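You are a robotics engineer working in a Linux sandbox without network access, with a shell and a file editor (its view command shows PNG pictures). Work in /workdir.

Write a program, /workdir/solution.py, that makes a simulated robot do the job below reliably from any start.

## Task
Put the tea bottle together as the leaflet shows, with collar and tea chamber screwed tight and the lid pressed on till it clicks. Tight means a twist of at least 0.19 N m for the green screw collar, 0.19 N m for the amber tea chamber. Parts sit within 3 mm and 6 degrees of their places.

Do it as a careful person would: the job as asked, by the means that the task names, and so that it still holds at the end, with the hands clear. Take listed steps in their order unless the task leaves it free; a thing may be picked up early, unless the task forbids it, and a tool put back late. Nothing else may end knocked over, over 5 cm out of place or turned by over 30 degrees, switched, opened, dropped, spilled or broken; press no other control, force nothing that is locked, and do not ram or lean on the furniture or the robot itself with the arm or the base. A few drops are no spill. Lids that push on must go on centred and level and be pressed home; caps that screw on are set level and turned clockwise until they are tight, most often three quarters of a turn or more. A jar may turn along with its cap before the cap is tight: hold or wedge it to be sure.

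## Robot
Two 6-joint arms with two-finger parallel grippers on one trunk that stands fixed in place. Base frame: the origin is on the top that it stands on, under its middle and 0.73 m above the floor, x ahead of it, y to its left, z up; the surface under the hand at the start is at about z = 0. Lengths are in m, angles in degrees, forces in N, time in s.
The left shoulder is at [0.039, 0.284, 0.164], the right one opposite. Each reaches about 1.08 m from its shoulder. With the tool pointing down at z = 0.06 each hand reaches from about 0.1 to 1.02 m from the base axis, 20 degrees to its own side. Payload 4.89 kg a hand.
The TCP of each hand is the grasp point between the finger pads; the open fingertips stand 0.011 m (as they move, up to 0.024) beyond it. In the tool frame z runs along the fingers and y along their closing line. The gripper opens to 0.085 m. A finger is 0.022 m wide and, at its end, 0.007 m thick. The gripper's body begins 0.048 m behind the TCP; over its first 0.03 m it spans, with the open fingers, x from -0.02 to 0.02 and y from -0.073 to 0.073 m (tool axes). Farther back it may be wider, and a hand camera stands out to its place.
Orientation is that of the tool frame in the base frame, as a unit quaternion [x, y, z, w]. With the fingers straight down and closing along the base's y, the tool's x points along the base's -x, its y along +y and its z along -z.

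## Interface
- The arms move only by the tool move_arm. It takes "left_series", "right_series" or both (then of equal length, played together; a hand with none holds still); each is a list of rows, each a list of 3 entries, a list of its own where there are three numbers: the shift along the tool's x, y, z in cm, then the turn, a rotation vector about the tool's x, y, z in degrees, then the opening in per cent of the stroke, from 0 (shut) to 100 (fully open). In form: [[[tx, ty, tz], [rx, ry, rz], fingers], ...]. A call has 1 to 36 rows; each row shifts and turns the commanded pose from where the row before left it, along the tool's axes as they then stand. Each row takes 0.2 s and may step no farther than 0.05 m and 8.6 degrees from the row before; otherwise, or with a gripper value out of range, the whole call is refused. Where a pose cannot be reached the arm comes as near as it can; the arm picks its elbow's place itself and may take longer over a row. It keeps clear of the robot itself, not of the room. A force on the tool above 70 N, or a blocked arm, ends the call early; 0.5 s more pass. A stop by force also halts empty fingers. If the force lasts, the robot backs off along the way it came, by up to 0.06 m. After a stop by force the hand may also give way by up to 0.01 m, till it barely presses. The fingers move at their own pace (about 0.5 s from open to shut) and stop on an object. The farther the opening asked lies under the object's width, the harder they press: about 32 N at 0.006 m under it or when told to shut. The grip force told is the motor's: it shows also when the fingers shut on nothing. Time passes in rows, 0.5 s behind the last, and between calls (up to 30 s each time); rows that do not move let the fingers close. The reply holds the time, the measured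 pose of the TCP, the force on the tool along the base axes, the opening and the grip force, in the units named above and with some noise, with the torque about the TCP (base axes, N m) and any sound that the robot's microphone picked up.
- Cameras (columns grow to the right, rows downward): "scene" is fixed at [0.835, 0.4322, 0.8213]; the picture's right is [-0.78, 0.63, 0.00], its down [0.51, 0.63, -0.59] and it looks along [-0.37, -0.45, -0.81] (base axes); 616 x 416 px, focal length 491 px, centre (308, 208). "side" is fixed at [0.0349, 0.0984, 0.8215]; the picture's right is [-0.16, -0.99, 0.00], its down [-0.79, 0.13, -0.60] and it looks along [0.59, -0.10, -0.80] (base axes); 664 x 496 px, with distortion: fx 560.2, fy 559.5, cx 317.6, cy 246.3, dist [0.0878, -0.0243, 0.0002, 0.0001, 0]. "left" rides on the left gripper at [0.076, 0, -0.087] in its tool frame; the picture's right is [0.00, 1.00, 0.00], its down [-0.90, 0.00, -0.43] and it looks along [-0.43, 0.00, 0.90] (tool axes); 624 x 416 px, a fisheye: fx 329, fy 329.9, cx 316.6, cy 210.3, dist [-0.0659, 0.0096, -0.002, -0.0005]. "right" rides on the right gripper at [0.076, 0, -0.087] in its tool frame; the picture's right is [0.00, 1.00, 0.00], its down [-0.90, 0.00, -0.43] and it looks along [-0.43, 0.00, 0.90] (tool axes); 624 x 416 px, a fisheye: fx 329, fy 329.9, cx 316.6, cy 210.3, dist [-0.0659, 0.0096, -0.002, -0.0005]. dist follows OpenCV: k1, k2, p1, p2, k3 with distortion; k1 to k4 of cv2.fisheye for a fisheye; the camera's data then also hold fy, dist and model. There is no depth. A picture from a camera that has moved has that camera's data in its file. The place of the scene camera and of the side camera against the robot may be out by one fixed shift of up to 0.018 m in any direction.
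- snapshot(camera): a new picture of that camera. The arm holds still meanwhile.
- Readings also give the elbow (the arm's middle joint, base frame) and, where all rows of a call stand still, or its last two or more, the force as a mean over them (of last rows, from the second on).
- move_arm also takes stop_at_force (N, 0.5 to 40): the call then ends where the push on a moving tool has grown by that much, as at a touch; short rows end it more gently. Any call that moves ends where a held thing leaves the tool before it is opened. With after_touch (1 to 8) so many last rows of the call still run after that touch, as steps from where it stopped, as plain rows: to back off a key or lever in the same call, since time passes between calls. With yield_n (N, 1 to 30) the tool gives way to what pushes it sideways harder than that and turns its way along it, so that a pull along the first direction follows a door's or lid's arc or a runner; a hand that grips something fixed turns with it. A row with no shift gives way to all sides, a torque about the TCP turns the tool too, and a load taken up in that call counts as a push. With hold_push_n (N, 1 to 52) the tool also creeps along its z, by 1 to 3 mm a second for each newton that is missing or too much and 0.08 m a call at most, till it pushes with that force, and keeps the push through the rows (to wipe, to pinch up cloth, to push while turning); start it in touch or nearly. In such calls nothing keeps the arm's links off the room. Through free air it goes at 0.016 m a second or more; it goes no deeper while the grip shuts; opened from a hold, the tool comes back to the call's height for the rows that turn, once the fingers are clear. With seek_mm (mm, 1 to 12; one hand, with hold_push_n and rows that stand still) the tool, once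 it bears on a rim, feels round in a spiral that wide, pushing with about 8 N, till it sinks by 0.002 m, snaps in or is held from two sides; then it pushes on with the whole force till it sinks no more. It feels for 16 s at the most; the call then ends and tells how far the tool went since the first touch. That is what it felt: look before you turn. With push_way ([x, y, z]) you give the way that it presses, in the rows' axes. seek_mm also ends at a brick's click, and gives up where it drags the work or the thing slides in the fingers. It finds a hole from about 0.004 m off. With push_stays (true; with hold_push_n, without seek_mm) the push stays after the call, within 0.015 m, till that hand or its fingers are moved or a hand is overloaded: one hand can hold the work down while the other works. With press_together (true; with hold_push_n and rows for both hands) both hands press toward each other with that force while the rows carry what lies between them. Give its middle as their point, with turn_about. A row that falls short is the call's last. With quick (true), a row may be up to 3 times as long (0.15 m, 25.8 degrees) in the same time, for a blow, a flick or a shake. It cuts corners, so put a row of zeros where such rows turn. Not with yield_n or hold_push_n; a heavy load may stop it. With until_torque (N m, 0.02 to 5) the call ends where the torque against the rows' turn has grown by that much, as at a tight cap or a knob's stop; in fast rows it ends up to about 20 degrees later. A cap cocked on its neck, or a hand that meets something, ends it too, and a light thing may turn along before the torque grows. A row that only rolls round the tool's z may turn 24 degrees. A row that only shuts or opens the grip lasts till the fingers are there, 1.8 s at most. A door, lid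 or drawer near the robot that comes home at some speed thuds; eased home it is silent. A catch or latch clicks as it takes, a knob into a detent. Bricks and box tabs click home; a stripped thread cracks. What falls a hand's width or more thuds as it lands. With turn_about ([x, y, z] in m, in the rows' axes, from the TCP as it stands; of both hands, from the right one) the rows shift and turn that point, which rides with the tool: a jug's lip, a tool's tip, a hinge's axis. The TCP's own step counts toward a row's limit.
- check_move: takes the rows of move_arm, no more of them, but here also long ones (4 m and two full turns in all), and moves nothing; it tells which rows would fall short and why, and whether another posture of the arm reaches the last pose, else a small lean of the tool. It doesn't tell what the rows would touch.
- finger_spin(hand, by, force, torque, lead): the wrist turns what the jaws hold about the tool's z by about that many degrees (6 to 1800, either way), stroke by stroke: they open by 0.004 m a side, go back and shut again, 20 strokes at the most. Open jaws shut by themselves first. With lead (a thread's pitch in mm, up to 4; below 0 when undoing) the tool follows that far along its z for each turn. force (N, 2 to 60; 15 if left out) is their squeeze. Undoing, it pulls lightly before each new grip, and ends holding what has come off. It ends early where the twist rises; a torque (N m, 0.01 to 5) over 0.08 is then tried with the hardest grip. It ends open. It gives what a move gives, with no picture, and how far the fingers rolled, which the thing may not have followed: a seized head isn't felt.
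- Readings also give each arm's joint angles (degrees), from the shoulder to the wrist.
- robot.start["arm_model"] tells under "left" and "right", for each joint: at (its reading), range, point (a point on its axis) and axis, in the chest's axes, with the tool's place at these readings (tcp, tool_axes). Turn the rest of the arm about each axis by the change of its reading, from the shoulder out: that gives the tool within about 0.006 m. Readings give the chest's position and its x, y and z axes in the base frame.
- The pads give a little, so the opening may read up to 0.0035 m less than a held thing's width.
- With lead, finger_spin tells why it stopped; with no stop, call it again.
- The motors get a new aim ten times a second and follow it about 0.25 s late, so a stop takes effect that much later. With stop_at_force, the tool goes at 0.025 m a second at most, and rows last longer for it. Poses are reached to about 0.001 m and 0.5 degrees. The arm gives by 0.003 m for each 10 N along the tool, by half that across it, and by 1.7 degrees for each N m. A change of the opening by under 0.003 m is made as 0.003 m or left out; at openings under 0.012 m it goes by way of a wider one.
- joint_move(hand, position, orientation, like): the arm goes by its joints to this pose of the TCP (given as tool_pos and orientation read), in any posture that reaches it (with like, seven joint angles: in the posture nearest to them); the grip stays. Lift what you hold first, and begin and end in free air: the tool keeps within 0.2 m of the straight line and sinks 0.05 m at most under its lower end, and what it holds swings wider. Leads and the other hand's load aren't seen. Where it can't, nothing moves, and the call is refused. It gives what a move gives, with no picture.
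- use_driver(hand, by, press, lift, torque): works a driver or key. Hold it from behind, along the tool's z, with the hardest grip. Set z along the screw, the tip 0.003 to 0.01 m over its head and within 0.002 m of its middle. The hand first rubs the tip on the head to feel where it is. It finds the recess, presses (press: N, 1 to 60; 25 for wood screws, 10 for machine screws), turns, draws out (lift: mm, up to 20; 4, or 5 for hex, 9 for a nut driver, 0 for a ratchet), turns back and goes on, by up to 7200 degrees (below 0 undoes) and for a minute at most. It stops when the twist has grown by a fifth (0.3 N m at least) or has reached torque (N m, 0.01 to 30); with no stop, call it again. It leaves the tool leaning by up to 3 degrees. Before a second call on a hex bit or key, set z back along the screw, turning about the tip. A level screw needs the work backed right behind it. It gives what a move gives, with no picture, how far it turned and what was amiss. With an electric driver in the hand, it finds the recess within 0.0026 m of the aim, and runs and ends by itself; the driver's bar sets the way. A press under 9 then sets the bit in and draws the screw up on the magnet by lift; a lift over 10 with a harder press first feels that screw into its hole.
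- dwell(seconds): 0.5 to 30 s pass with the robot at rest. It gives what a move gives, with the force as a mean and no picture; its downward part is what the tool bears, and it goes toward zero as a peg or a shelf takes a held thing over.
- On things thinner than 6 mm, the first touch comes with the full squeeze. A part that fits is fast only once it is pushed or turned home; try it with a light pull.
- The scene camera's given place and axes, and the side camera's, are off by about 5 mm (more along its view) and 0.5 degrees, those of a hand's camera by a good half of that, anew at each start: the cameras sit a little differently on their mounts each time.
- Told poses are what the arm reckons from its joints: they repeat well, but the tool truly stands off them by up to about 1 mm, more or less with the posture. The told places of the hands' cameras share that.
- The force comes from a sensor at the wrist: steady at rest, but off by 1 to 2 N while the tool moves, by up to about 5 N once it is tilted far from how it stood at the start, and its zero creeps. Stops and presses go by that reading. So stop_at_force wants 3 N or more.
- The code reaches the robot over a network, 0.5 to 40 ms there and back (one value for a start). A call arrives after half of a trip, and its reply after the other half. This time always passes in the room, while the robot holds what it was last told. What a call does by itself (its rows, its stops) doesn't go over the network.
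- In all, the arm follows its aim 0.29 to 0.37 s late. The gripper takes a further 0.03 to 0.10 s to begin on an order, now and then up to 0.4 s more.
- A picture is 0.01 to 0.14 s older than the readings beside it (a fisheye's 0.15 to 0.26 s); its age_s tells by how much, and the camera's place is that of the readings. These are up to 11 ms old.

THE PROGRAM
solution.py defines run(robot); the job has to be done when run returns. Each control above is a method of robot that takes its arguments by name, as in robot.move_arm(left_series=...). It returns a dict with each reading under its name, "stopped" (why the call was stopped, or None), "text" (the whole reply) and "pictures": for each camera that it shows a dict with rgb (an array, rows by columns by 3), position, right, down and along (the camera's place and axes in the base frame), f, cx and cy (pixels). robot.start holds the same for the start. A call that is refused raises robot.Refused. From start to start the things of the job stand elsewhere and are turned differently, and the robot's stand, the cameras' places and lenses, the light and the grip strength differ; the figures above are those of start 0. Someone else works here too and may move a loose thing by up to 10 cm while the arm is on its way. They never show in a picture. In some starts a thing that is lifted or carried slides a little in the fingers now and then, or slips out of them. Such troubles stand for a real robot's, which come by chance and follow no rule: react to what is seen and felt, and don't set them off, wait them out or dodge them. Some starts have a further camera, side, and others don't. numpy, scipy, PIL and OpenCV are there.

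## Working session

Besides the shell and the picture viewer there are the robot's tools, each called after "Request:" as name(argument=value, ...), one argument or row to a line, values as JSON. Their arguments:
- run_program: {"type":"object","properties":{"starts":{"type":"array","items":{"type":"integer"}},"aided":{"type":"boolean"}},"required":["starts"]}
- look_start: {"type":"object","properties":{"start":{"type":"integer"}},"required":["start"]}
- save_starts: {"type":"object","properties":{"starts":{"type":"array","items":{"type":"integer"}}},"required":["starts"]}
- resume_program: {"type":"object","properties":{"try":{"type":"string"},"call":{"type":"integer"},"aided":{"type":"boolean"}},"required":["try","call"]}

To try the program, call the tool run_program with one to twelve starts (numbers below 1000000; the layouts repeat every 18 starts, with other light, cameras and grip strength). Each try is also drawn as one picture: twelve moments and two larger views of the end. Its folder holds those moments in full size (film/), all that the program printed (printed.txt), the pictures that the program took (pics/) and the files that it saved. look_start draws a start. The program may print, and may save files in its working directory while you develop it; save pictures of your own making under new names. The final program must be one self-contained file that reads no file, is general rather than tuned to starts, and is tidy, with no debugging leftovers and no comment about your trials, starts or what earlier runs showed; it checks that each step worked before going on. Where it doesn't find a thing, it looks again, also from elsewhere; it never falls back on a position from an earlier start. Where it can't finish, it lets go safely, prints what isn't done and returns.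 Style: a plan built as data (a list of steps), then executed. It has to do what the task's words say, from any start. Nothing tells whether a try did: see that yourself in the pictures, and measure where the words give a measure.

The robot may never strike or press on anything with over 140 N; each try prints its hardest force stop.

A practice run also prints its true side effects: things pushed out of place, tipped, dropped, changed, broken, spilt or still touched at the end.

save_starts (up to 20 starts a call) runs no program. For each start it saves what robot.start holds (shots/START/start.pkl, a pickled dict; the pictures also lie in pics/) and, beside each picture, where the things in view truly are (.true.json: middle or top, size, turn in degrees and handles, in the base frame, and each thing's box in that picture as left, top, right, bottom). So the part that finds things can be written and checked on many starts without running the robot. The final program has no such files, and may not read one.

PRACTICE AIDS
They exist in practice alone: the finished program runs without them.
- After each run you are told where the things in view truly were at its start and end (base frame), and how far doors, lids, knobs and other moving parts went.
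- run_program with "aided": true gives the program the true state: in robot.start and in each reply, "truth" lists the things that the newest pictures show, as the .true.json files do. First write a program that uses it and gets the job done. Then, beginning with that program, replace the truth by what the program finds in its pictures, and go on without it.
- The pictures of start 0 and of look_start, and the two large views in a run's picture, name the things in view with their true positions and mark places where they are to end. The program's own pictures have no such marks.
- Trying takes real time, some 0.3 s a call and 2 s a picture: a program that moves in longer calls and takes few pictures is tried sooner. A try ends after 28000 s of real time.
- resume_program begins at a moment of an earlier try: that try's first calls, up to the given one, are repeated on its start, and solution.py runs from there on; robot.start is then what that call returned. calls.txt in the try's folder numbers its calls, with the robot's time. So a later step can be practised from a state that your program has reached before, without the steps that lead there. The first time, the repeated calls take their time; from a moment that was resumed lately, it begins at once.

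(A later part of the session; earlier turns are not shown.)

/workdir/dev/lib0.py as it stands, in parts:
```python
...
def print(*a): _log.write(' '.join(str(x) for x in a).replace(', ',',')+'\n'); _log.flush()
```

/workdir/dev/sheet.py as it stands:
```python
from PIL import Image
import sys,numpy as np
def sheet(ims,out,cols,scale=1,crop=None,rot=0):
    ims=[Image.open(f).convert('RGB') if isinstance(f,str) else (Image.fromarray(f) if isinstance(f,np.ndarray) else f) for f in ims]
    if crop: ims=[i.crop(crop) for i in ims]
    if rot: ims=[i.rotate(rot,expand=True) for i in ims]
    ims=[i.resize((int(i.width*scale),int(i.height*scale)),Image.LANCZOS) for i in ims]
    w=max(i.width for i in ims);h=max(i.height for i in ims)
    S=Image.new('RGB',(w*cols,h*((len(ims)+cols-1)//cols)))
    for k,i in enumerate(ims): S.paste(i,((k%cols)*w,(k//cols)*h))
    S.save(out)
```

```bash
cd /workdir && ls . dev runs | head -100 && cat dev/lib0.py && cat dev/e9.py && cat dev/show.sh dev/fmt.sh
```

```text
.:
dev
pics
runs
shots
solution.py
start0
summ.py
v

dev:
e1.py
e2.py
e3.py
e4.py
e5.py
e6.py
e7.py
e8.py
e9.py
fmt.sh
lib0.py
sheet.py
show.sh

runs:
002_start0
002_start3
003_start0
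003_start3
004_start0
005_start0
006_start0
007_start0
007_start1
007_start2
008_start0
008_start1
009_start6
010_start6
011_start6
012_start6
013_start6
import numpy as np, cv2, pickle, time
from scipy.spatial.transform import Rotation as Rot
np.set_printoptions(precision=4, suppress=True, linewidth=200)
def down(yaw):
    """tool pointing down, camera standing out toward heading yaw (deg)"""
    a=np.radians(yaw); x=np.array([np.cos(a),np.sin(a),0]); z=np.array([0,0,-1.])
    return np.column_stack([x,np.cross(z,x),z])
def aim(z,x):
    z=np.array(z,float); z/=np.linalg.norm(z); x=np.array(x,float); x=x-z*(x@z); x/=np.linalg.norm(x)
    return np.column_stack([x,np.cross(z,x),z])
class Bot:
    def __init__(s,robot):
        s.r=robot; s.last=robot.start; s.grip={'left':100,'right':100}; s.shots=[]; s.truth={}
        s.note(robot.start)
    def note(s,rep):
        if 'left_tool_pos' in rep: s.last=rep
        for t in rep.get('truth') or []: s.truth[t['name']]=t
        return rep
    def T(s,key):
        return np.array([t for n,t in s.truth.items() if key in n][0]['centre'])
    def pose(s,h):
        return np.array(s.last[h+'_tool_pos']), Rot.from_quat(s.last[h+'_orientation']).as_matrix()
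    def rows(s,h,p=None,R=None,g=None,step=0.04,turn=8):
        p0,R0=s.pose(h); p=p0 if p is None else np.array(p,float); R=R0 if R is None else R
        if g is not None: s.grip[h]=g
        rv=Rot.from_matrix(R0.T@R).as_rotvec()
        n=max(1,int(np.ceil(np.linalg.norm(p-p0)/step)),int(np.ceil(np.degrees(np.linalg.norm(rv))/turn)))
        out=[]
        for i in range(n):
            Ri=R0@Rot.from_rotvec(rv*i/n).as_matrix()
            out.append([(Ri.T@(p-p0)/n*100).tolist(),np.degrees(rv/n).tolist(),s.grip[h]])
        return out
    def go(s,h,p=None,R=None,g=None,step=0.04,turn=8,**k):
        rows=s.rows(h,p,R,g,step,turn)
        for i in range(0,len(rows),36):
            rep=s.note(s.r.move_arm(**{h+'_series':rows[i:i+36]},**k))
            if rep['stopped']: break
        s.say(h,'go' if p is None else 'go %s'%np.round(p,4))
        return rep
    def say(s,h,tag=''):
        r=s.last
        extra=[l for l in r['text'].split('\n') if not l.startswith(('left_','right_','clock','chest','left joints','right joints'))]
        R=s.pose(h)[1]
        print('t%.1f'%r['clock'],h,tag,'| p',r[h+'_tool_pos'],'z',np.round(R[:,2],3),'F',r[h+'_contact_force'],'T',r[h+'_torque'],'w',r[h+'_grip_width'],'gf',r[h+'_grasp_force'],' '.join(extra).replace('the force on the tool changed by as much as was asked; the commanded pose now lies on the row\'s line, as far along as the tool got','TOUCH')[:700])
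    def snap(s,c,tag=''):
        rep=s.note(s.r.snapshot(camera=c))
        pic=dict(rep['pictures'][c]); pic['tag']=tag; pic['cam']=c; pic['truth']=dict(s.truth)
        if c in('left','right'): pic['tool']=s.pose(c); pic['width']=s.last[c+'_grip_width']
        s.shots.append(pic); return pic
    def save(s):
        pickle.dump(s.shots,open('shots.pkl','wb'))
    def still(s,h,g,n=4,**k):
        s.grip[h]=g
        rep=s.note(s.r.move_arm(**{h+'_series':[[[0,0,0],[0,0,0],g]]*n},**k)); s.say(h,'grip %s %s'%(g,k or '')); return rep
    def tr(s,*keys):
        for n,t in s.truth.items():
            if any(k in n for k in keys): print('   TRUTH',n,t['centre'],'yaw',t['yaw'],'tilt',t['tilt'],t['foot_top_z'],{k:v for k,v in t.items() if k not in('name','centre','size','yaw','tilt','foot_top_z','box')} or '')
    def watch(s,h,target,heading,dist=0.24,tilt=55):
        a=np.radians(heading); t=np.radians(tilt); d=np.array([np.cos(a),np.sin(a),0])
        R=aim(d*np.sin(t)+[0,0,-np.cos(t)],-d)
        look=R@np.array([-0.43,0,0.9]); cam=np.array(target)-look*dist
        p=cam-R@np.array([0.076,0,-0.087])
        s.go(h,[p[0],p[1],max(p[2],0.25)],R); s.go(h,p,R)
def ext(w): return 0.011+np.sqrt(0.0571**2-(w/2-0.005)**2)-0.0431
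def pc(w): return float(np.clip(w/0.085*100,0,100))
_log=open('log.txt','w')
def print(*a): _log.write(' '.join(str(x) for x in a).replace(', ',',')+'\n'); _log.flush()
def roll(b,h,deg,**k):
    n=int(np.ceil(abs(deg)/k.pop('step',20)))
    b.note(b.r.move_arm(**{h+'_series':[[[0,0,0],[0,0,deg/n],b.grip[h]]]*n},**k)); b.say(h,'roll %d'%deg)
def run(robot):
    b=Bot(robot)
    G,C='right','left'
    b.grip={G:pc(0.05),C:pc(0.046)}
    b.snap('scene'); b.snap(G)
    def regrip(z):
        b.still(C,pc(0.064)); p=b.pose(C)[0]; p[2]=z
        b.go(C,p+[0,0,0.008]); b.go(C,p)
        roll(b,C,b.last["left joints allow a turn about the tool's z of"][1]+15); b.still(C,0)
    regrip(0.196)
    for k in range(3): roll(b,C,100,step=12,hold_push_n=15,until_torque=0.1); b.tr('chamber','body')
    regrip(0.192)
    for k in range(3):
        roll(b,C,100,step=12,hold_push_n=15,until_torque=0.1); b.tr('chamber','body')
        if b.last['stopped']: break
    regrip(0.190)
    b.still(C,0,n=10,hold_push_n=42)
    for k in range(10):
        roll(b,C,6,step=2,hold_push_n=42); b.tr('chamber','collar','body')
        if abs(b.last['left_torque'][2])>0.45: break
    b.still(C,pc(0.068)); b.go(C,b.pose(C)[0]+[0,0,0.07]); b.go(C,None,down(180)); b.snap(G)
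    print('LID')
    b.go(C,[0.5,0.2,0.26],down(180)); b.snap(C)
    p=b.T('lid'); R=down(180+90)
    b.go(C,[p[0],p[1],0.12],R,g=pc(0.068)); p=b.T('lid')
    b.go(C,[p[0],p[1],0.010+ext(0.054)],R)
    b.still(C,pc(0.046)); b.snap(C)
    b.go(C,[p[0],p[1],0.25],R); body=b.T('chamber'); R=down(180)
    b.go(C,[body[0],body[1],0.24],R); b.snap(G); b.snap(C); b.tr('lid','chamber')
    b.go(C,[body[0],body[1],0.2],R,stop_at_force=4,step=0.005); b.snap(G); b.tr('lid','chamber')
    for f in (10,20,30,45):
        b.still(C,b.grip[C],n=10,hold_push_n=f); b.tr('lid','chamber')
    b.snap(G)
    b.still(C,pc(0.07)); b.go(C,b.pose(C)[0]+[0,0,0.07]); b.snap(G); b.snap(C); b.tr('lid','chamber')
    b.save()
#!/bin/bash
# show.sh watcher worker
d=$(ls -d /workdir/runs/* | tail -1); cut -c1-${3:-330} $d/log.txt | sed 's/, /,/g'; cd /workdir/dev; python3 -c "
from sheet import *; import pickle
S=pickle.load(open('$d/shots.pkl','rb'))
A=[s['rgb'] for s in S if s['cam']=='$1']; B=[s['rgb'] for s in S if s['cam']=='$2']
if A: sheet(A,'../v/a.png',6,1.4,crop=(236,30,396,380),rot=180)
if B: sheet(B,'../v/b.png',5,1.2,crop=(196,130,436,380))
"
#!/bin/bash
sed 's/tea bottle //; s/green screw //; s/amber tea //; s/steel sieve //; s/ z \[[^]]*\]//; s/TRUTH //; s/; the commanded pose is now the measured one//' | awk '/^   /{printf "%s", substr($0,3,200); next}{printf "\n%s",$0}' | sed 's/ tilt 0//g'
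```

Request:
resume_program(
  try="013_start6",
  call=140,
  aided=true,
)

```text
start 6: the program ran to its end; ended at 293 s after 52 calls; force stops 0; side effects: none; picture: runs/014_start6/film.png
truly, at the start (base frame, m): tea bottle body middle [0.47, -0.03, 0.063], turned 107.0 degrees; teal grip sleeve middle [0.457, -0.216, 0.034], turned 78.0 degrees; steel strainer basket middle [0.473, -0.142, 0.038], turned 78.0 degrees; orange seal ring middle [0.571, -0.163, 0.021], turned 78.0 degrees; steel sieve disc middle [0.58, 0.238, 0.022], turned 90.0 degrees; green screw collar middle [0.58, 0.162, 0.028], turned 90.0 degrees; amber tea chamber middle [0.48, 0.162, 0.037], turned 90.0 degrees; tea bottle lid middle [0.48, 0.238, 0.015], turned 90.0 degrees; grey tea bottle tray middle [0.514, -0.189, 0.012], turned 78.0 degrees; cream tea bottle tray middle [0.53, 0.2, 0.007], turned 90.0 degrees
truly, at the end (base frame, m): tea bottle body middle [0.474, -0.034, 0.063], turned -151.0 degrees; teal grip sleeve middle [0.457, -0.216, 0.034], turned 78.0 degrees; steel strainer basket middle [0.475, -0.033, 0.107], turned -91.0 degrees; orange seal ring middle [0.571, -0.163, 0.021], turned 78.0 degrees; steel sieve disc middle [0.474, -0.034, 0.156], turned 68.0 degrees; green screw collar middle [0.474, -0.034, 0.134], turned -8.0 degrees; amber tea chamber middle [0.474, -0.034, 0.171], turned -130.0 degrees; tea bottle lid middle [0.474, -0.034, 0.201], turned -1.0 degrees; grey tea bottle tray middle [0.514, -0.189, 0.012], turned 78.0 degrees; tea bottle leaflet middle [0.227, 0.1, 0.133], turned 74.0 degrees; cream tea bottle tray middle [0.53, 0.2, 0.007], turned 90.0 degrees; yellow t-shirt middle [0.317, -0.535, 0.011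], its own corners (two of the hem, then the upper outer ends) [[0.207, -0.563, 0.013], [0.208, -0.487, 0.008], [0.287, -0.469, 0.009], [0.288, -0.598, 0.011]], the middle of its top edge [0.205, -0.54, 0.009], 28% lying open
```

```bash
cd /workdir && dev/show.sh right left 420 | dev/fmt.sh
```

```text
t209.6 left grip 75.29411764705883  | p [0.4701,-0.0321,0.1983] F [-0.4,-1.3,0.0] T [0.18,-0.05,0.01] w 0.0641 gf 0.1 
t210.5 left go [ 0.4701 -0.0321  0.204 ] | p [0.4688,-0.0322,0.1955] F [0.1,-1.3,0.4] T [0.19,0.03,0.0] w 0.0641 gf 0.0 
t211.4 left go [ 0.4701 -0.0321  0.196 ] | p [0.4695,-0.0316,0.1956] F [-0.3,-0.9,0.4] T [0.13,-0.02,0.0] w 0.0641 gf 0.0 
t215.1 left roll -295 | p [0.4702,-0.0322,0.1955] F [-0.6,-0.8,0.0] T [0.12,-0.06,-0.01] w 0.0641 gf 0.0 
t216.8 left grip 0  | p [0.4704,-0.0321,0.1958] F [-0.3,-0.7,0.0] T [0.15,-0.06,-0.01] w 0.0515 gf 38.7 
t220.9 left roll 100 | p [0.4711,-0.0328,0.1943] F [0.0,-2.0,13.4] T [0.27,0.11,0.03] w 0.0515 gf 38.7  body [0.471,-0.033,0.063] yaw -144.0 [0.0,0.125]  chamber [0.471,-0.033,0.176] yaw -90.0 [0.145,0.206] 
t223.4 left roll 100 | p [0.471,-0.0325,0.1934] F [1.9,-0.3,12.5] T [0.34,-0.08,0.05] w 0.0515 gf 38.6  body [0.471,-0.033,0.063] yaw -144.0 [0.0,0.125]  chamber [0.471,-0.033,0.174] yaw 171.0 [0.144,0.205] 
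t225.9 left roll 100 | p [0.471,-0.0326,0.1924] F [1.3,-2.6,12.9] T [-0.06,-0.11,0.04] w 0.0515 gf 38.7  body [0.471,-0.033,0.063] yaw -144.0 [0.0,0.125]  chamber [0.471,-0.033,0.173] yaw 70.0 [0.143,0.203] 
t228.5 left grip 75.29411764705883  | p [0.4709,-0.0326,0.1925] F [-0.9,-0.3,0.3] T [0.04,-0.11,0.01] w 0.0644 gf 0.0 
t229.4 left go [ 0.4709 -0.0326  0.2   ] | p [0.4702,-0.032,0.1933] F [-0.6,-0.9,0.3] T [0.13,-0.08,0.01] w 0.0644 gf 0.1 
t230.3 left go [ 0.4709 -0.0326  0.192 ] | p [0.471,-0.0327,0.1923] F [-1.2,-1.2,0.3] T [0.17,-0.15,0.0] w 0.0644 gf 0.0 
t234.0 left roll -295 | p [0.471,-0.0327,0.192] F [-0.7,-0.7,0.6] T [0.12,-0.09,-0.01] w 0.0644 gf 0.0 
t235.7 left grip 0  | p [0.4709,-0.0326,0.1923] F [-0.6,-0.5,0.2] T [0.11,-0.05,-0.01] w 0.0512 gf 38.3 
t239.0 left roll 100 | p [0.4715,-0.033,0.1912] F [0.3,-1.6,15.8] T [0.26,0.21,0.04] w 0.0512 gf 38.7  body [0.472,-0.033,0.063] yaw -147.0 [0.0,0.125]  chamber [0.472,-0.033,0.172] yaw -30.0 [0.142,0.202] 
t241.3 left roll 100 | p [0.4716,-0.0333,0.1899] F [-0.4,0.2,1.8] T [0.06,0.04,-0.02] w 0.0512 gf 38.0 stopped in row 9 (left hand): the torque grew by the amount asked body [0.472,-0.033,0.063] yaw -138.0 [0.0,0.125]  chamber [0.472,-0.033,0.171] yaw -109.0 [0.141,0.201] 
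t243.1 left grip 75.29411764705883  | p [0.4715,-0.0333,0.1899] F [-0.5,-1.1,0.5] T [0.14,-0.07,-0.01] w 0.0641 gf 0.0 
t244.0 left go [ 0.4715 -0.0333  0.198 ] | p [0.4714,-0.0335,0.198] F [-0.5,-0.7,0.2] T [0.12,-0.05,0.01] w 0.0641 gf 0.0 
t244.9 left go [ 0.4715 -0.0333  0.19  ] | p [0.4714,-0.0334,0.1902] F [-0.6,-0.5,0.4] T [0.06,-0.08,0.01] w 0.0641 gf 0.1 
t247.4 left roll -175 | p [0.4715,-0.0334,0.1898] F [-0.4,-1.1,1.4] T [0.16,-0.05,0.01] w 0.0641 gf 0.0 
t249.1 left grip 0  | p [0.4711,-0.0332,0.1903] F [-1.8,-0.6,0.5] T [0.28,0.01,0.03] w 0.0501 gf 38.9 
t251.8 left grip 0 {'hold_push_n': 42} | p [0.4717,-0.0342,0.1846] F [-5.8,3.9,40.8] T [0.12,0.2,0.01] w 0.0501 gf 38.7 
t253.1 left roll 6 | p [0.4731,-0.0337,0.1798] F [-2.7,4.9,35.5] T [0.14,0.16,0.19] w 0.0504 gf 38.4  body [0.473,-0.032,0.063] yaw -142.0 [0.0,0.125]  collar [0.473,-0.032,0.134] yaw 2.0 [0.113,0.155]  chamber [0.473,-0.032,0.171] yaw -114.0 [0.141,0.201] 
t254.4 left roll 6 | p [0.4735,-0.0339,0.1747] F [-1.1,1.2,31.1] T [0.13,-0.03,0.35] w 0.0504 gf 39.1  body [0.473,-0.032,0.063] yaw -143.0 [0.0,0.125]  collar [0.473,-0.032,0.134] yaw 1.0 [0.113,0.155]  chamber [0.473,-0.032,0.171] yaw -120.0 [0.141,0.201] 
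t255.7 left roll 6 | p [0.4739,-0.0344,0.1702] F [-0.6,1.7,33.1] T [0.06,-0.04,0.39] w 0.0504 gf 38.8  body [0.474,-0.033,0.063] yaw -146.0 [0.0,0.125]  collar [0.474,-0.033,0.134] yaw -3.0 [0.113,0.155]  chamber [0.474,-0.033,0.171] yaw -126.0 [0.141,0.201] 
t257.0 left roll 6 | p [0.4742,-0.0351,0.1676] F [0.8,-2.1,35.4] T [0.18,0.13,0.59] w 0.0504 gf 38.5  body [0.474,-0.034,0.063] yaw -151.0 [0.0,0.125]  collar [0.474,-0.034,0.134] yaw -7.0 [0.113,0.155]  chamber [0.474,-0.034,0.171] yaw -130.0 [0.141,0.201] 
t259.6 left grip 80.0  | p [0.4742,-0.0352,0.1677] F [-0.5,-1.1,1.1] T [0.16,-0.05,0.0] w 0.0683 gf 0.1 
t260.7 left go [ 0.4742 -0.0352  0.2377] | p [0.4727,-0.0341,0.2204] F [-0.7,-0.5,-0.3] T [0.08,-0.09,-0.01] w 0.0683 gf 0.1 
t263.8 left go | p [0.4726,-0.0342,0.2202] F [-0.9,-1.1,0.0] T [0.14,-0.12,-0.02] w 0.0683 gf 0.0 
LID
t265.7 left go [0.5  0.2  0.26] | p [0.4996,0.1995,0.2611] F [-0.2,-0.7,0.7] T [0.1,-0.01,0.0] w 0.0683 gf 0.0 
t268.9 left go [0.48  0.238 0.12 ] | p [0.4814,0.2392,0.1196] F [-1.1,-1.0,1.5] T [0.14,-0.14,0.0] w 0.0683 gf 0.0 
t270.2 left go [0.48   0.238  0.0306] | p [0.4796,0.2381,0.031] F [-0.7,-1.3,0.0] T [0.19,-0.09,0.01] w 0.0683 gf 0.1 
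t271.9 left grip 54.11764705882353  | p [0.4796,0.2381,0.0311] F [-0.7,-1.6,0.2] T [0.22,-0.08,0.0] w 0.054 gf 34.2 
t273.8 left go [0.48  0.238 0.25 ] | p [0.4796,0.2378,0.2497] F [-0.5,-1.5,0.1] T [0.2,-0.06,-0.01] w 0.054 gf 34.7 
t276.9 left go [ 0.474 -0.034  0.24 ] | p [0.473,-0.0336,0.2406] F [0.1,-1.3,1.0] T [0.19,0.02,-0.02] w 0.054 gf 34.2  chamber [0.474,-0.034,0.171] yaw -130.0 [0.141,0.201]  lid [0.473,-0.034,0.224] yaw 0.0 [0.216,0.232] 
t278.9 left go [ 0.474 -0.034  0.2  ] | p [0.4737,-0.0335,0.219] F [0.2,-0.7,1.8] T [0.11,-0.01,0.0] w 0.054 gf 33.8 stopped in row 7 (left hand): TOUCH chamber [0.474,-0.034,0.171] yaw -130.0 [0.141,0.201]  lid [0.474,-0.034,0.203] yaw 0.0 [0.195,0.211] 
t281.6 left grip 54.11764705882353 {'hold_push_n': 10} | p [0.474,-0.0337,0.2189] F [0.0,-0.6,9.5] T [0.17,0.05,0.0] w 0.054 gf 34.1  chamber [0.474,-0.034,0.171] yaw -130.0 [0.141,0.201]  lid [0.474,-0.034,0.202] yaw 0.0 [0.194,0.211] 
t284.3 left grip 54.11764705882353 {'hold_push_n': 20} | p [0.4745,-0.0339,0.2186] F [-0.9,0.1,19.9] T [0.15,0.05,0.0] w 0.054 gf 33.7  chamber [0.474,-0.034,0.171] yaw -130.0 [0.141,0.201]  lid [0.475,-0.034,0.202] yaw 0.0 [0.194,0.21] 
t287.0 left grip 54.11764705882353 {'hold_push_n': 30} | p [0.4745,-0.0335,0.2104] F [-0.6,2.0,24.5] T [0.26,-0.03,0.0] w 0.054 gf 34.7 heard: snap chamber [0.474,-0.034,0.171] yaw -130.0 [0.141,0.201]  lid [0.474,-0.034,0.201] yaw 0.0 [0.193,0.209] 
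t289.7 left grip 54.11764705882353 {'hold_push_n': 45} | p [0.4755,-0.0339,0.1792] F [-2.1,4.5,31.7] T [0.14,0.03,0.01] w 0.0535 gf 32.4  chamber [0.474,-0.034,0.171] yaw -130.0 [0.141,0.201]  lid [0.474,-0.034,0.201] yaw 0.0 [0.193,0.209] 
t292.3 left grip 82.3529411764706  | p [0.4755,-0.0339,0.1795] F [-0.2,-0.5,0.7] T [0.08,-0.02,0.0] w 0.0703 gf 0.0 
t293.4 left go [ 0.4755 -0.0339  0.2495] | p [0.4746,-0.0341,0.2349] F [-0.2,-0.8,0.7] T [0.11,-0.03,0.0] w 0.0703 gf 0.1  chamber [0.474,-0.034,0.171] yaw -130.0 [0.141,0.201]  lid [0.474,-0.034,0.201] yaw -1.0 [0.193,0.209] 
```

View /workdir/runs/014_start6/film.png

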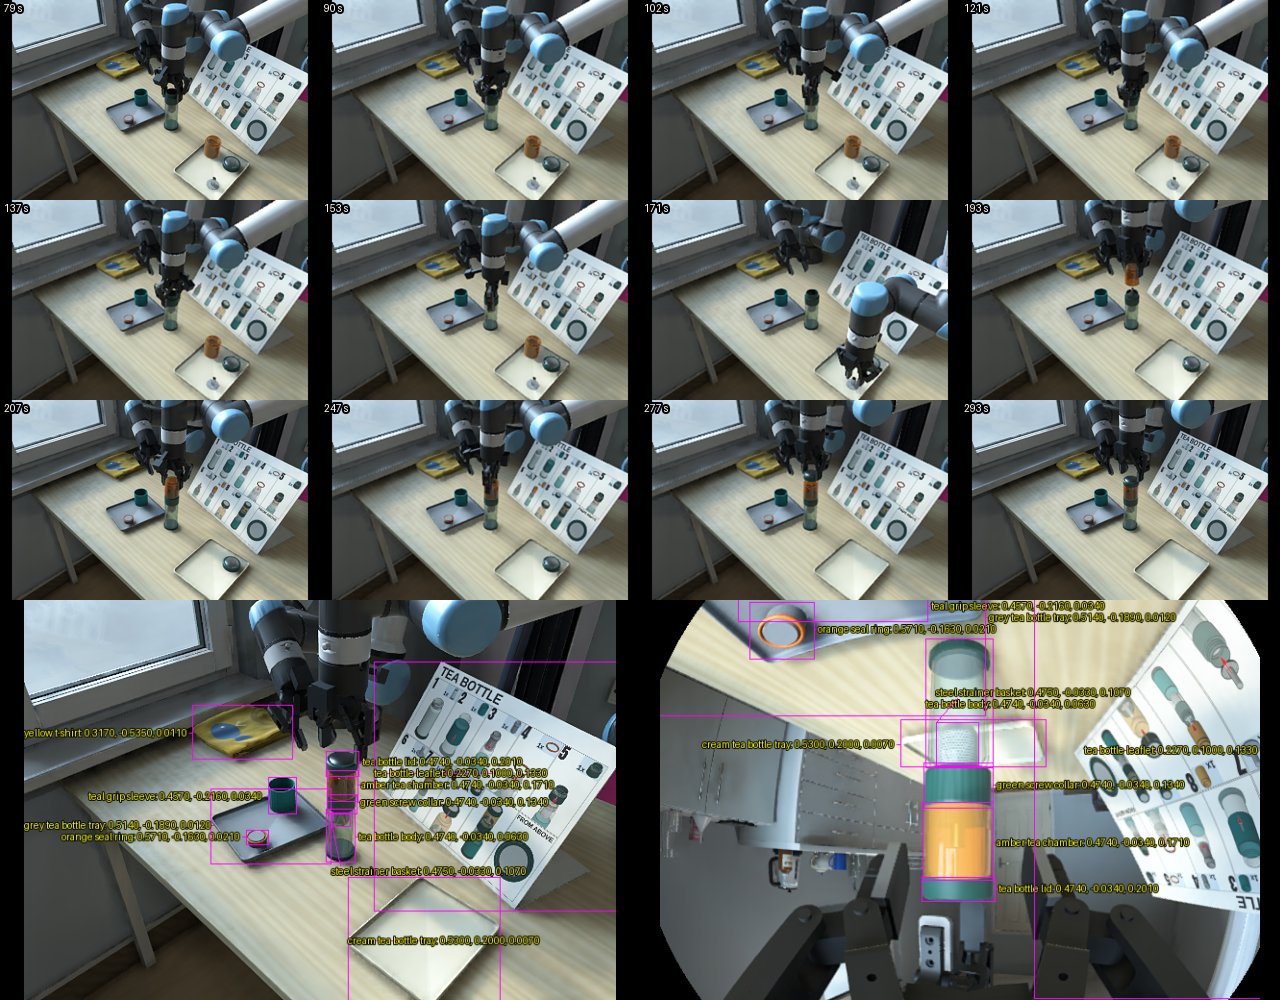

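```bash
cd /workdir && cat dev/sheet.py; python3 - <<'E'
import pickle,json
S=pickle.load(open('runs/003_start0/shots.pkl','rb'))
for i,s in enumerate(S): print(i,s['cam'],s['tag'],s.get('tool',[0])[0])
print({k:v for k,v in S[1].items() if k not in('rgb','truth','tool')})
import glob,collections
sz=collections.defaultdict(set)
for f in glob.glob('shots/*/pics/*.true.json'):
    d=json.load(open(f))
    for t in (d if isinstance(d,list) else d.get('things',[])):
        sz[t['name']].add((tuple(t.get('size',[])),t['centre'][2]))
for k,v in sz.items(): print(k,list(v)[:4],len(v))
E
```

```text
from PIL import Image
import sys,numpy as np
def sheet(ims,out,cols,scale=1,crop=None,rot=0):
    ims=[Image.open(f).convert('RGB') if isinstance(f,str) else (Image.fromarray(f) if isinstance(f,np.ndarray) else f) for f in ims]
    if crop: ims=[i.crop(crop) for i in ims]
    if rot: ims=[i.rotate(rot,expand=True) for i in ims]
    ims=[i.resize((int(i.width*scale),int(i.height*scale)),Image.LANCZOS) for i in ims]
    w=max(i.width for i in ims);h=max(i.height for i in ims)
    S=Image.new('RGB',(w*cols,h*((len(ims)+cols-1)//cols)))
    for k,i in enumerate(ims): S.paste(i,((k%cols)*w,(k//cols)*h))
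    S.save(out)
0 right sleeve [ 0.4815 -0.234   0.0914]
1 right basket [ 0.4786 -0.1581  0.1003]
2 right ring [ 0.5784 -0.1535  0.0533]
3 left collar [0.5535 0.1585 0.0798]
4 left disc [0.5478 0.2356 0.0674]
5 left chamber [0.4533 0.152  0.0964]
6 left lid [0.4479 0.2299 0.053 ]
7 left body [ 0.4889 -0.0267  0.1555]
{'position': array([ 0.4018, -0.1583,  0.1874]), 'right': array([9.0e-04, 1.0e+00, 3.5e-03]), 'down': array([ 0.9035, -0.0022,  0.4285]), 'along': array([ 0.4285,  0.0028, -0.9036]), 'f': 329.0, 'cx': 316.6, 'cy': 210.3, 'fy': 329.9, 'dist': array([-0.0659,  0.0096, -0.002 , -0.0005]), 'model': 'fisheye', 'age_s': 0.161, 'tag': 'basket', 'cam': 'right', 'width': 0.0853}
tea bottle body [((0.056, 0.056, 0.125), 0.063)] 1
teal grip sleeve [((0.056, 0.056, 0.055), 0.034)] 1
steel strainer basket [((0.041, 0.041, 0.063), 0.038)] 1
orange seal ring [((0.042, 0.042, 0.004), 0.021)] 1
steel sieve disc [((0.037, 0.037, 0.031), 0.022)] 1
green screw collar [((0.052, 0.052, 0.042), 0.028)] 1
amber tea chamber [((0.052, 0.052, 0.06), 0.037)] 1
tea bottle lid [((0.054, 0.054, 0.016), 0.015)] 1
tea bottle leaflet [((0.42, 0.193, 0.265), 0.133)] 1
grey tea bottle tray [((0.16, 0.2, 0.023), 0.012)] 1
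cream tea bottle tray [((0.16, 0.2, 0.014), 0.007)] 1
```

```bash
cd /workdir/dev && python3 - <<'E'
from sheet import *; import pickle
S=pickle.load(open('../runs/003_start0/shots.pkl','rb'))
sheet([s['rgb'] for s in S],'../v/a.png',4,1.7,crop=(216,150,416,400))
sheet([S[1]['rgb'],S[4]['rgb']],'../v/b.png',2,1)
E
```

```text
(no output)
```

View /workdir/v/a.png

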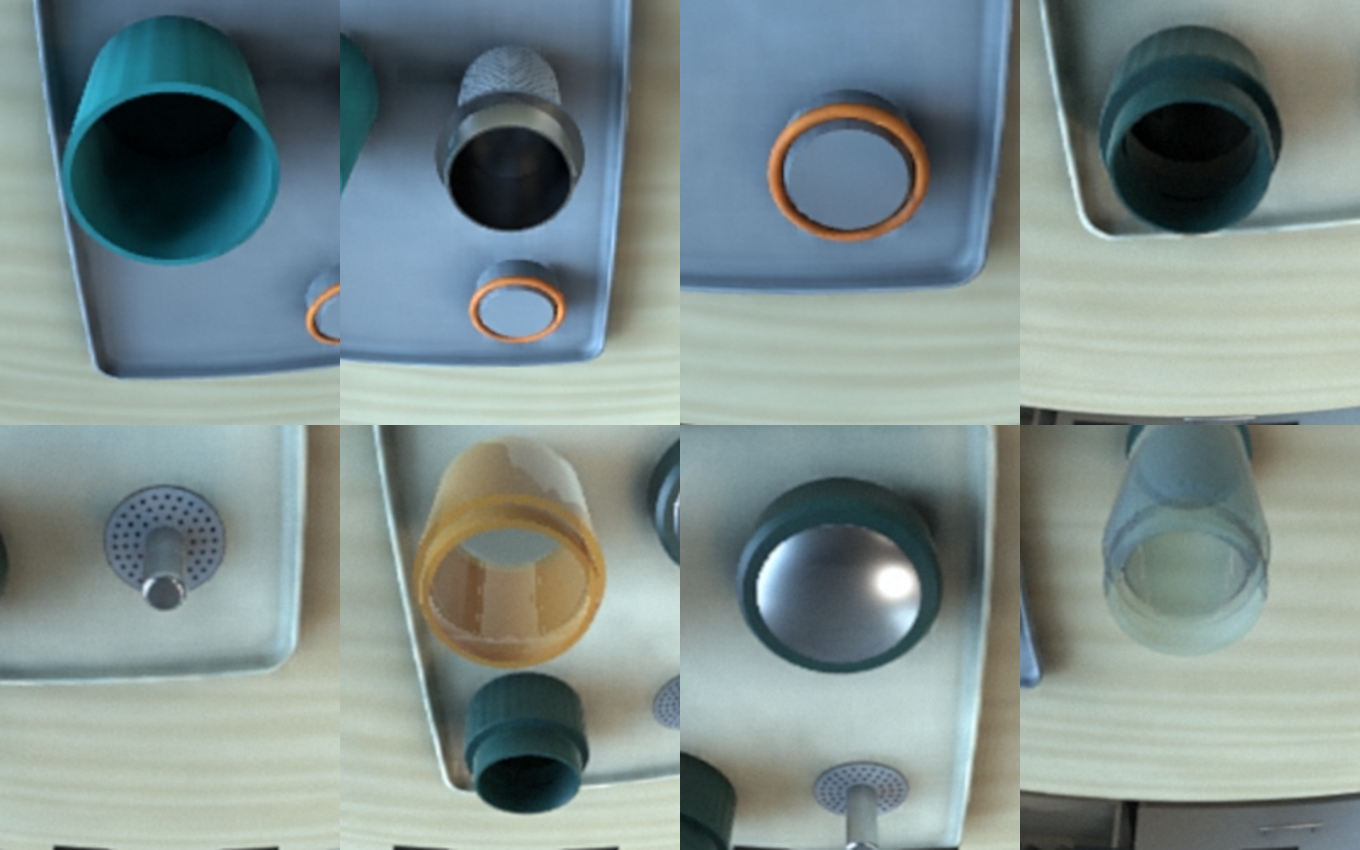

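View /workdir/v/b.png

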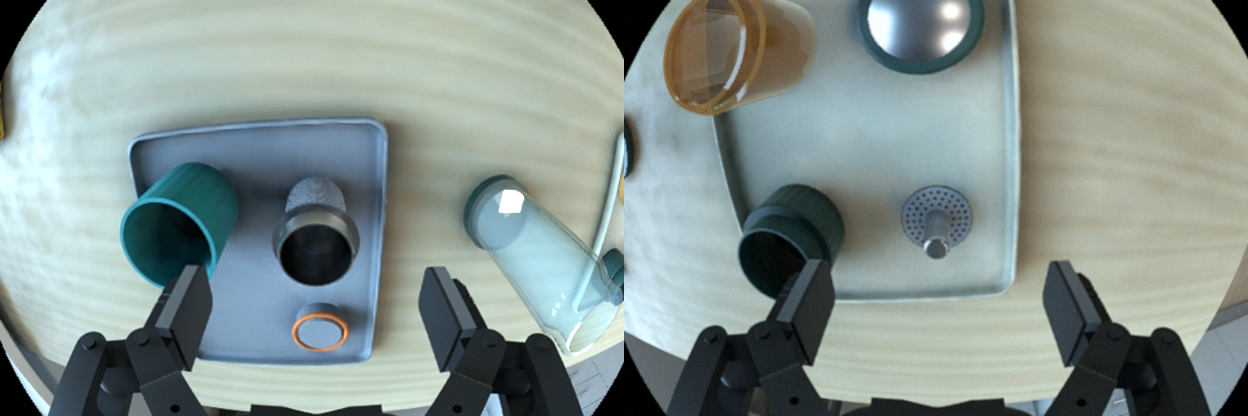

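```bash
cd /workdir && python3 - <<'E'
import pickle,json,glob,numpy as np
np.set_printoptions(precision=3,suppress=True,linewidth=200)
for k in (0,3):
    s=pickle.load(open(f'shots/{k}/start.pkl','rb'))
    if k==0: print([x for x in s])
    for h in ('left','right'):
        m=s['arm_model'][h]
        print(k,h,s[h+'_joint angles'],s.get(h+" joints allow a turn about the tool's z of"))
        if k==0 and h=='left': print(m)
for k in range(18):
    s=pickle.load(open(f'shots/{k}/start.pkl','rb'))
    T={}
    for f in glob.glob(f'shots/{k}/pics/*.true.json'):
        d=json.load(open(f))
        for t in (d if isinstance(d,list) else d.get('things',[])): T[t['name']]=t
    P={n.split()[-1]:np.array(t['centre'][:2]) for n,t in T.items() if 'tray' not in n and 'shirt' not in n}
    b=P.get('body')
    parts={n:p for n,p in P.items() if n not in('body','leaflet')}
    print(k,'chest',s['chest position'],'body',b,'leaf',P.get('leaflet'),'min d body %.3f'%min(np.linalg.norm(p-b) for p in parts.values()) if b is not None else '','min d base %.3f'%min(np.linalg.norm([p[0]-0.06,abs(p[1])-0.42]) for p in parts.values()),len(parts))
E
```

```text
['stopped', 'text', 'clock', 'left_tool_pos', 'left_orientation', 'left_contact_force', 'left_torque', 'left_grip_width', 'left_grasp_force', 'left_joint angles', 'left_elbow', 'right_tool_pos', 'right_orientation', 'right_contact_force', 'right_torque', 'right_grip_width', 'right_grasp_force', 'right_joint angles', 'right_elbow', 'chest position', 'chest axes', 'pictures', 'arm_model']
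0 left [8.8, -0.6, 0.0, 84.9, 84.3, 90.0, 8.9] None
{'at': [8.83, -0.6, 0.0, 84.92, 84.27, 89.95, 8.86], 'range': [[-170.0, 170.0], [-95.0, 112.0], [0.0, 0.0], [2.0, 164.0], [-66.0, 273.0], [-170.0, 170.0], [-175.0, 175.0]], 'point': [[0.06, 0.42, 0.0], [0.0388, 0.2836, 0.0], [0.0388, 0.2836, 0.0], [0.0545, 0.4138, 0.425], [0.44, 0.3539, 0.4638], [0.4205, 0.2284, 0.4638], [0.5192, 0.2129, 0.3637]], 'axis': [[0.0, 0.0, -1.0], [0.1536, 0.9881, 0.0], [0.0, 0.0, 0.0], [0.1536, 0.9881, 0.0], [-0.1536, -0.9881, 0.0], [0.9881, -0.1536, -0.0008], [0.0009, 0.0007, 1.0]], 'slides': [False, False, False, False, False, False, False], 'tcp': [0.519, 0.2128, 0.2217], 'tool_axes': [[-1.0, -0.0004, 0.0009], [-0.0004, 1.0, -0.0007], [-0.0009, -0.0007, -1.0]]}
0 right [10.2, 0.5, 0.0, 90.7, 91.1, 90.0, 10.2] None
3 left [23.7, 15.1, 0.0, 73.9, 89.0, 90.0, 23.6] None
3 right [-12.0, -6.8, 0.0, 95.1, 88.3, 90.1, -12.0] None
0 chest [-0.0002, 0.0, 0.164] body [ 0.488 -0.027] leaf None min d body 0.131 min d base 0.433 7
1 chest [-0.0, 0.0002, 0.1639] body [ 0.543 -0.083] leaf [0.244 0.074] min d body 0.138 min d base 0.424 7
2 chest [-0.0001, -0.0002, 0.1641] body [ 0.501 -0.013] leaf [ 0.24  -0.068] min d body 0.144 min d base 0.445 7
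3 chest [-0.0001, -0.0, 0.1641] body [0.186 0.005] leaf [0.526 0.037] min d body 0.161 min d base 0.200 7
4 chest [0.0001, -0.0, 0.1638] body [ 0.44  -0.064] leaf [ 0.176 -0.099] min d body 0.150 min d base 0.386 7
5 chest [0.0001, -0.0, 0.164] body [ 0.485 -0.036] leaf None min d body 0.127 min d base 0.422 7
6 chest [-0.0001, 0.0, 0.1638] body [ 0.47 -0.03] leaf None min d body 0.112 min d base 0.446 7
7 chest [0.0003, 0.0001, 0.1641] body [0.184 0.04 ] leaf [ 0.478 -0.06 ] min d body 0.129 min d base 0.204 7
8 chest [-0.0001, -0.0, 0.164] body [ 0.2   -0.014] leaf [0.484 0.014] min d body 0.147 min d base 0.209 7
9 chest [0.0, 0.0, 0.1639] body [ 0.203 -0.028] leaf [ 0.491 -0.093] min d body 0.122 min d base 0.202 7
10 chest [0.0003, -0.0001, 0.1642] body [ 0.484 -0.052] leaf None min d body 0.150 min d base 0.393 7
11 chest [-0.0, -0.0001, 0.164] body [ 0.212 -0.038] leaf [ 0.509 -0.043] min d body 0.118 min d base 0.213 7
12 chest [0.0001, 0.0001, 0.1639] body [ 0.469 -0.066] leaf [0.194 0.035] min d body 0.148 min d base 0.373 7
13 chest [-0.0001, 0.0001, 0.1641] body [0.513 0.026] leaf None min d body 0.131 min d base 0.451 7
14 chest [0.0, 0.0001, 0.164] body [0.492 0.008] leaf [0.225 0.006] min d body 0.154 min d base 0.458 7
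15 chest [-0.0001, -0.0001, 0.164] body [ 0.505 -0.035] leaf [0.219 0.065] min d body 0.133 min d base 0.433 7
16 chest [0.0, -0.0, 0.164] body [0.171 0.011] leaf [ 0.479 -0.049] min d body 0.150 min d base 0.202 7
17 chest [0.0001, -0.0001, 0.1641] body [0.19  0.036] leaf [0.474 0.119] min d body 0.130 min d base 0.202 7
```

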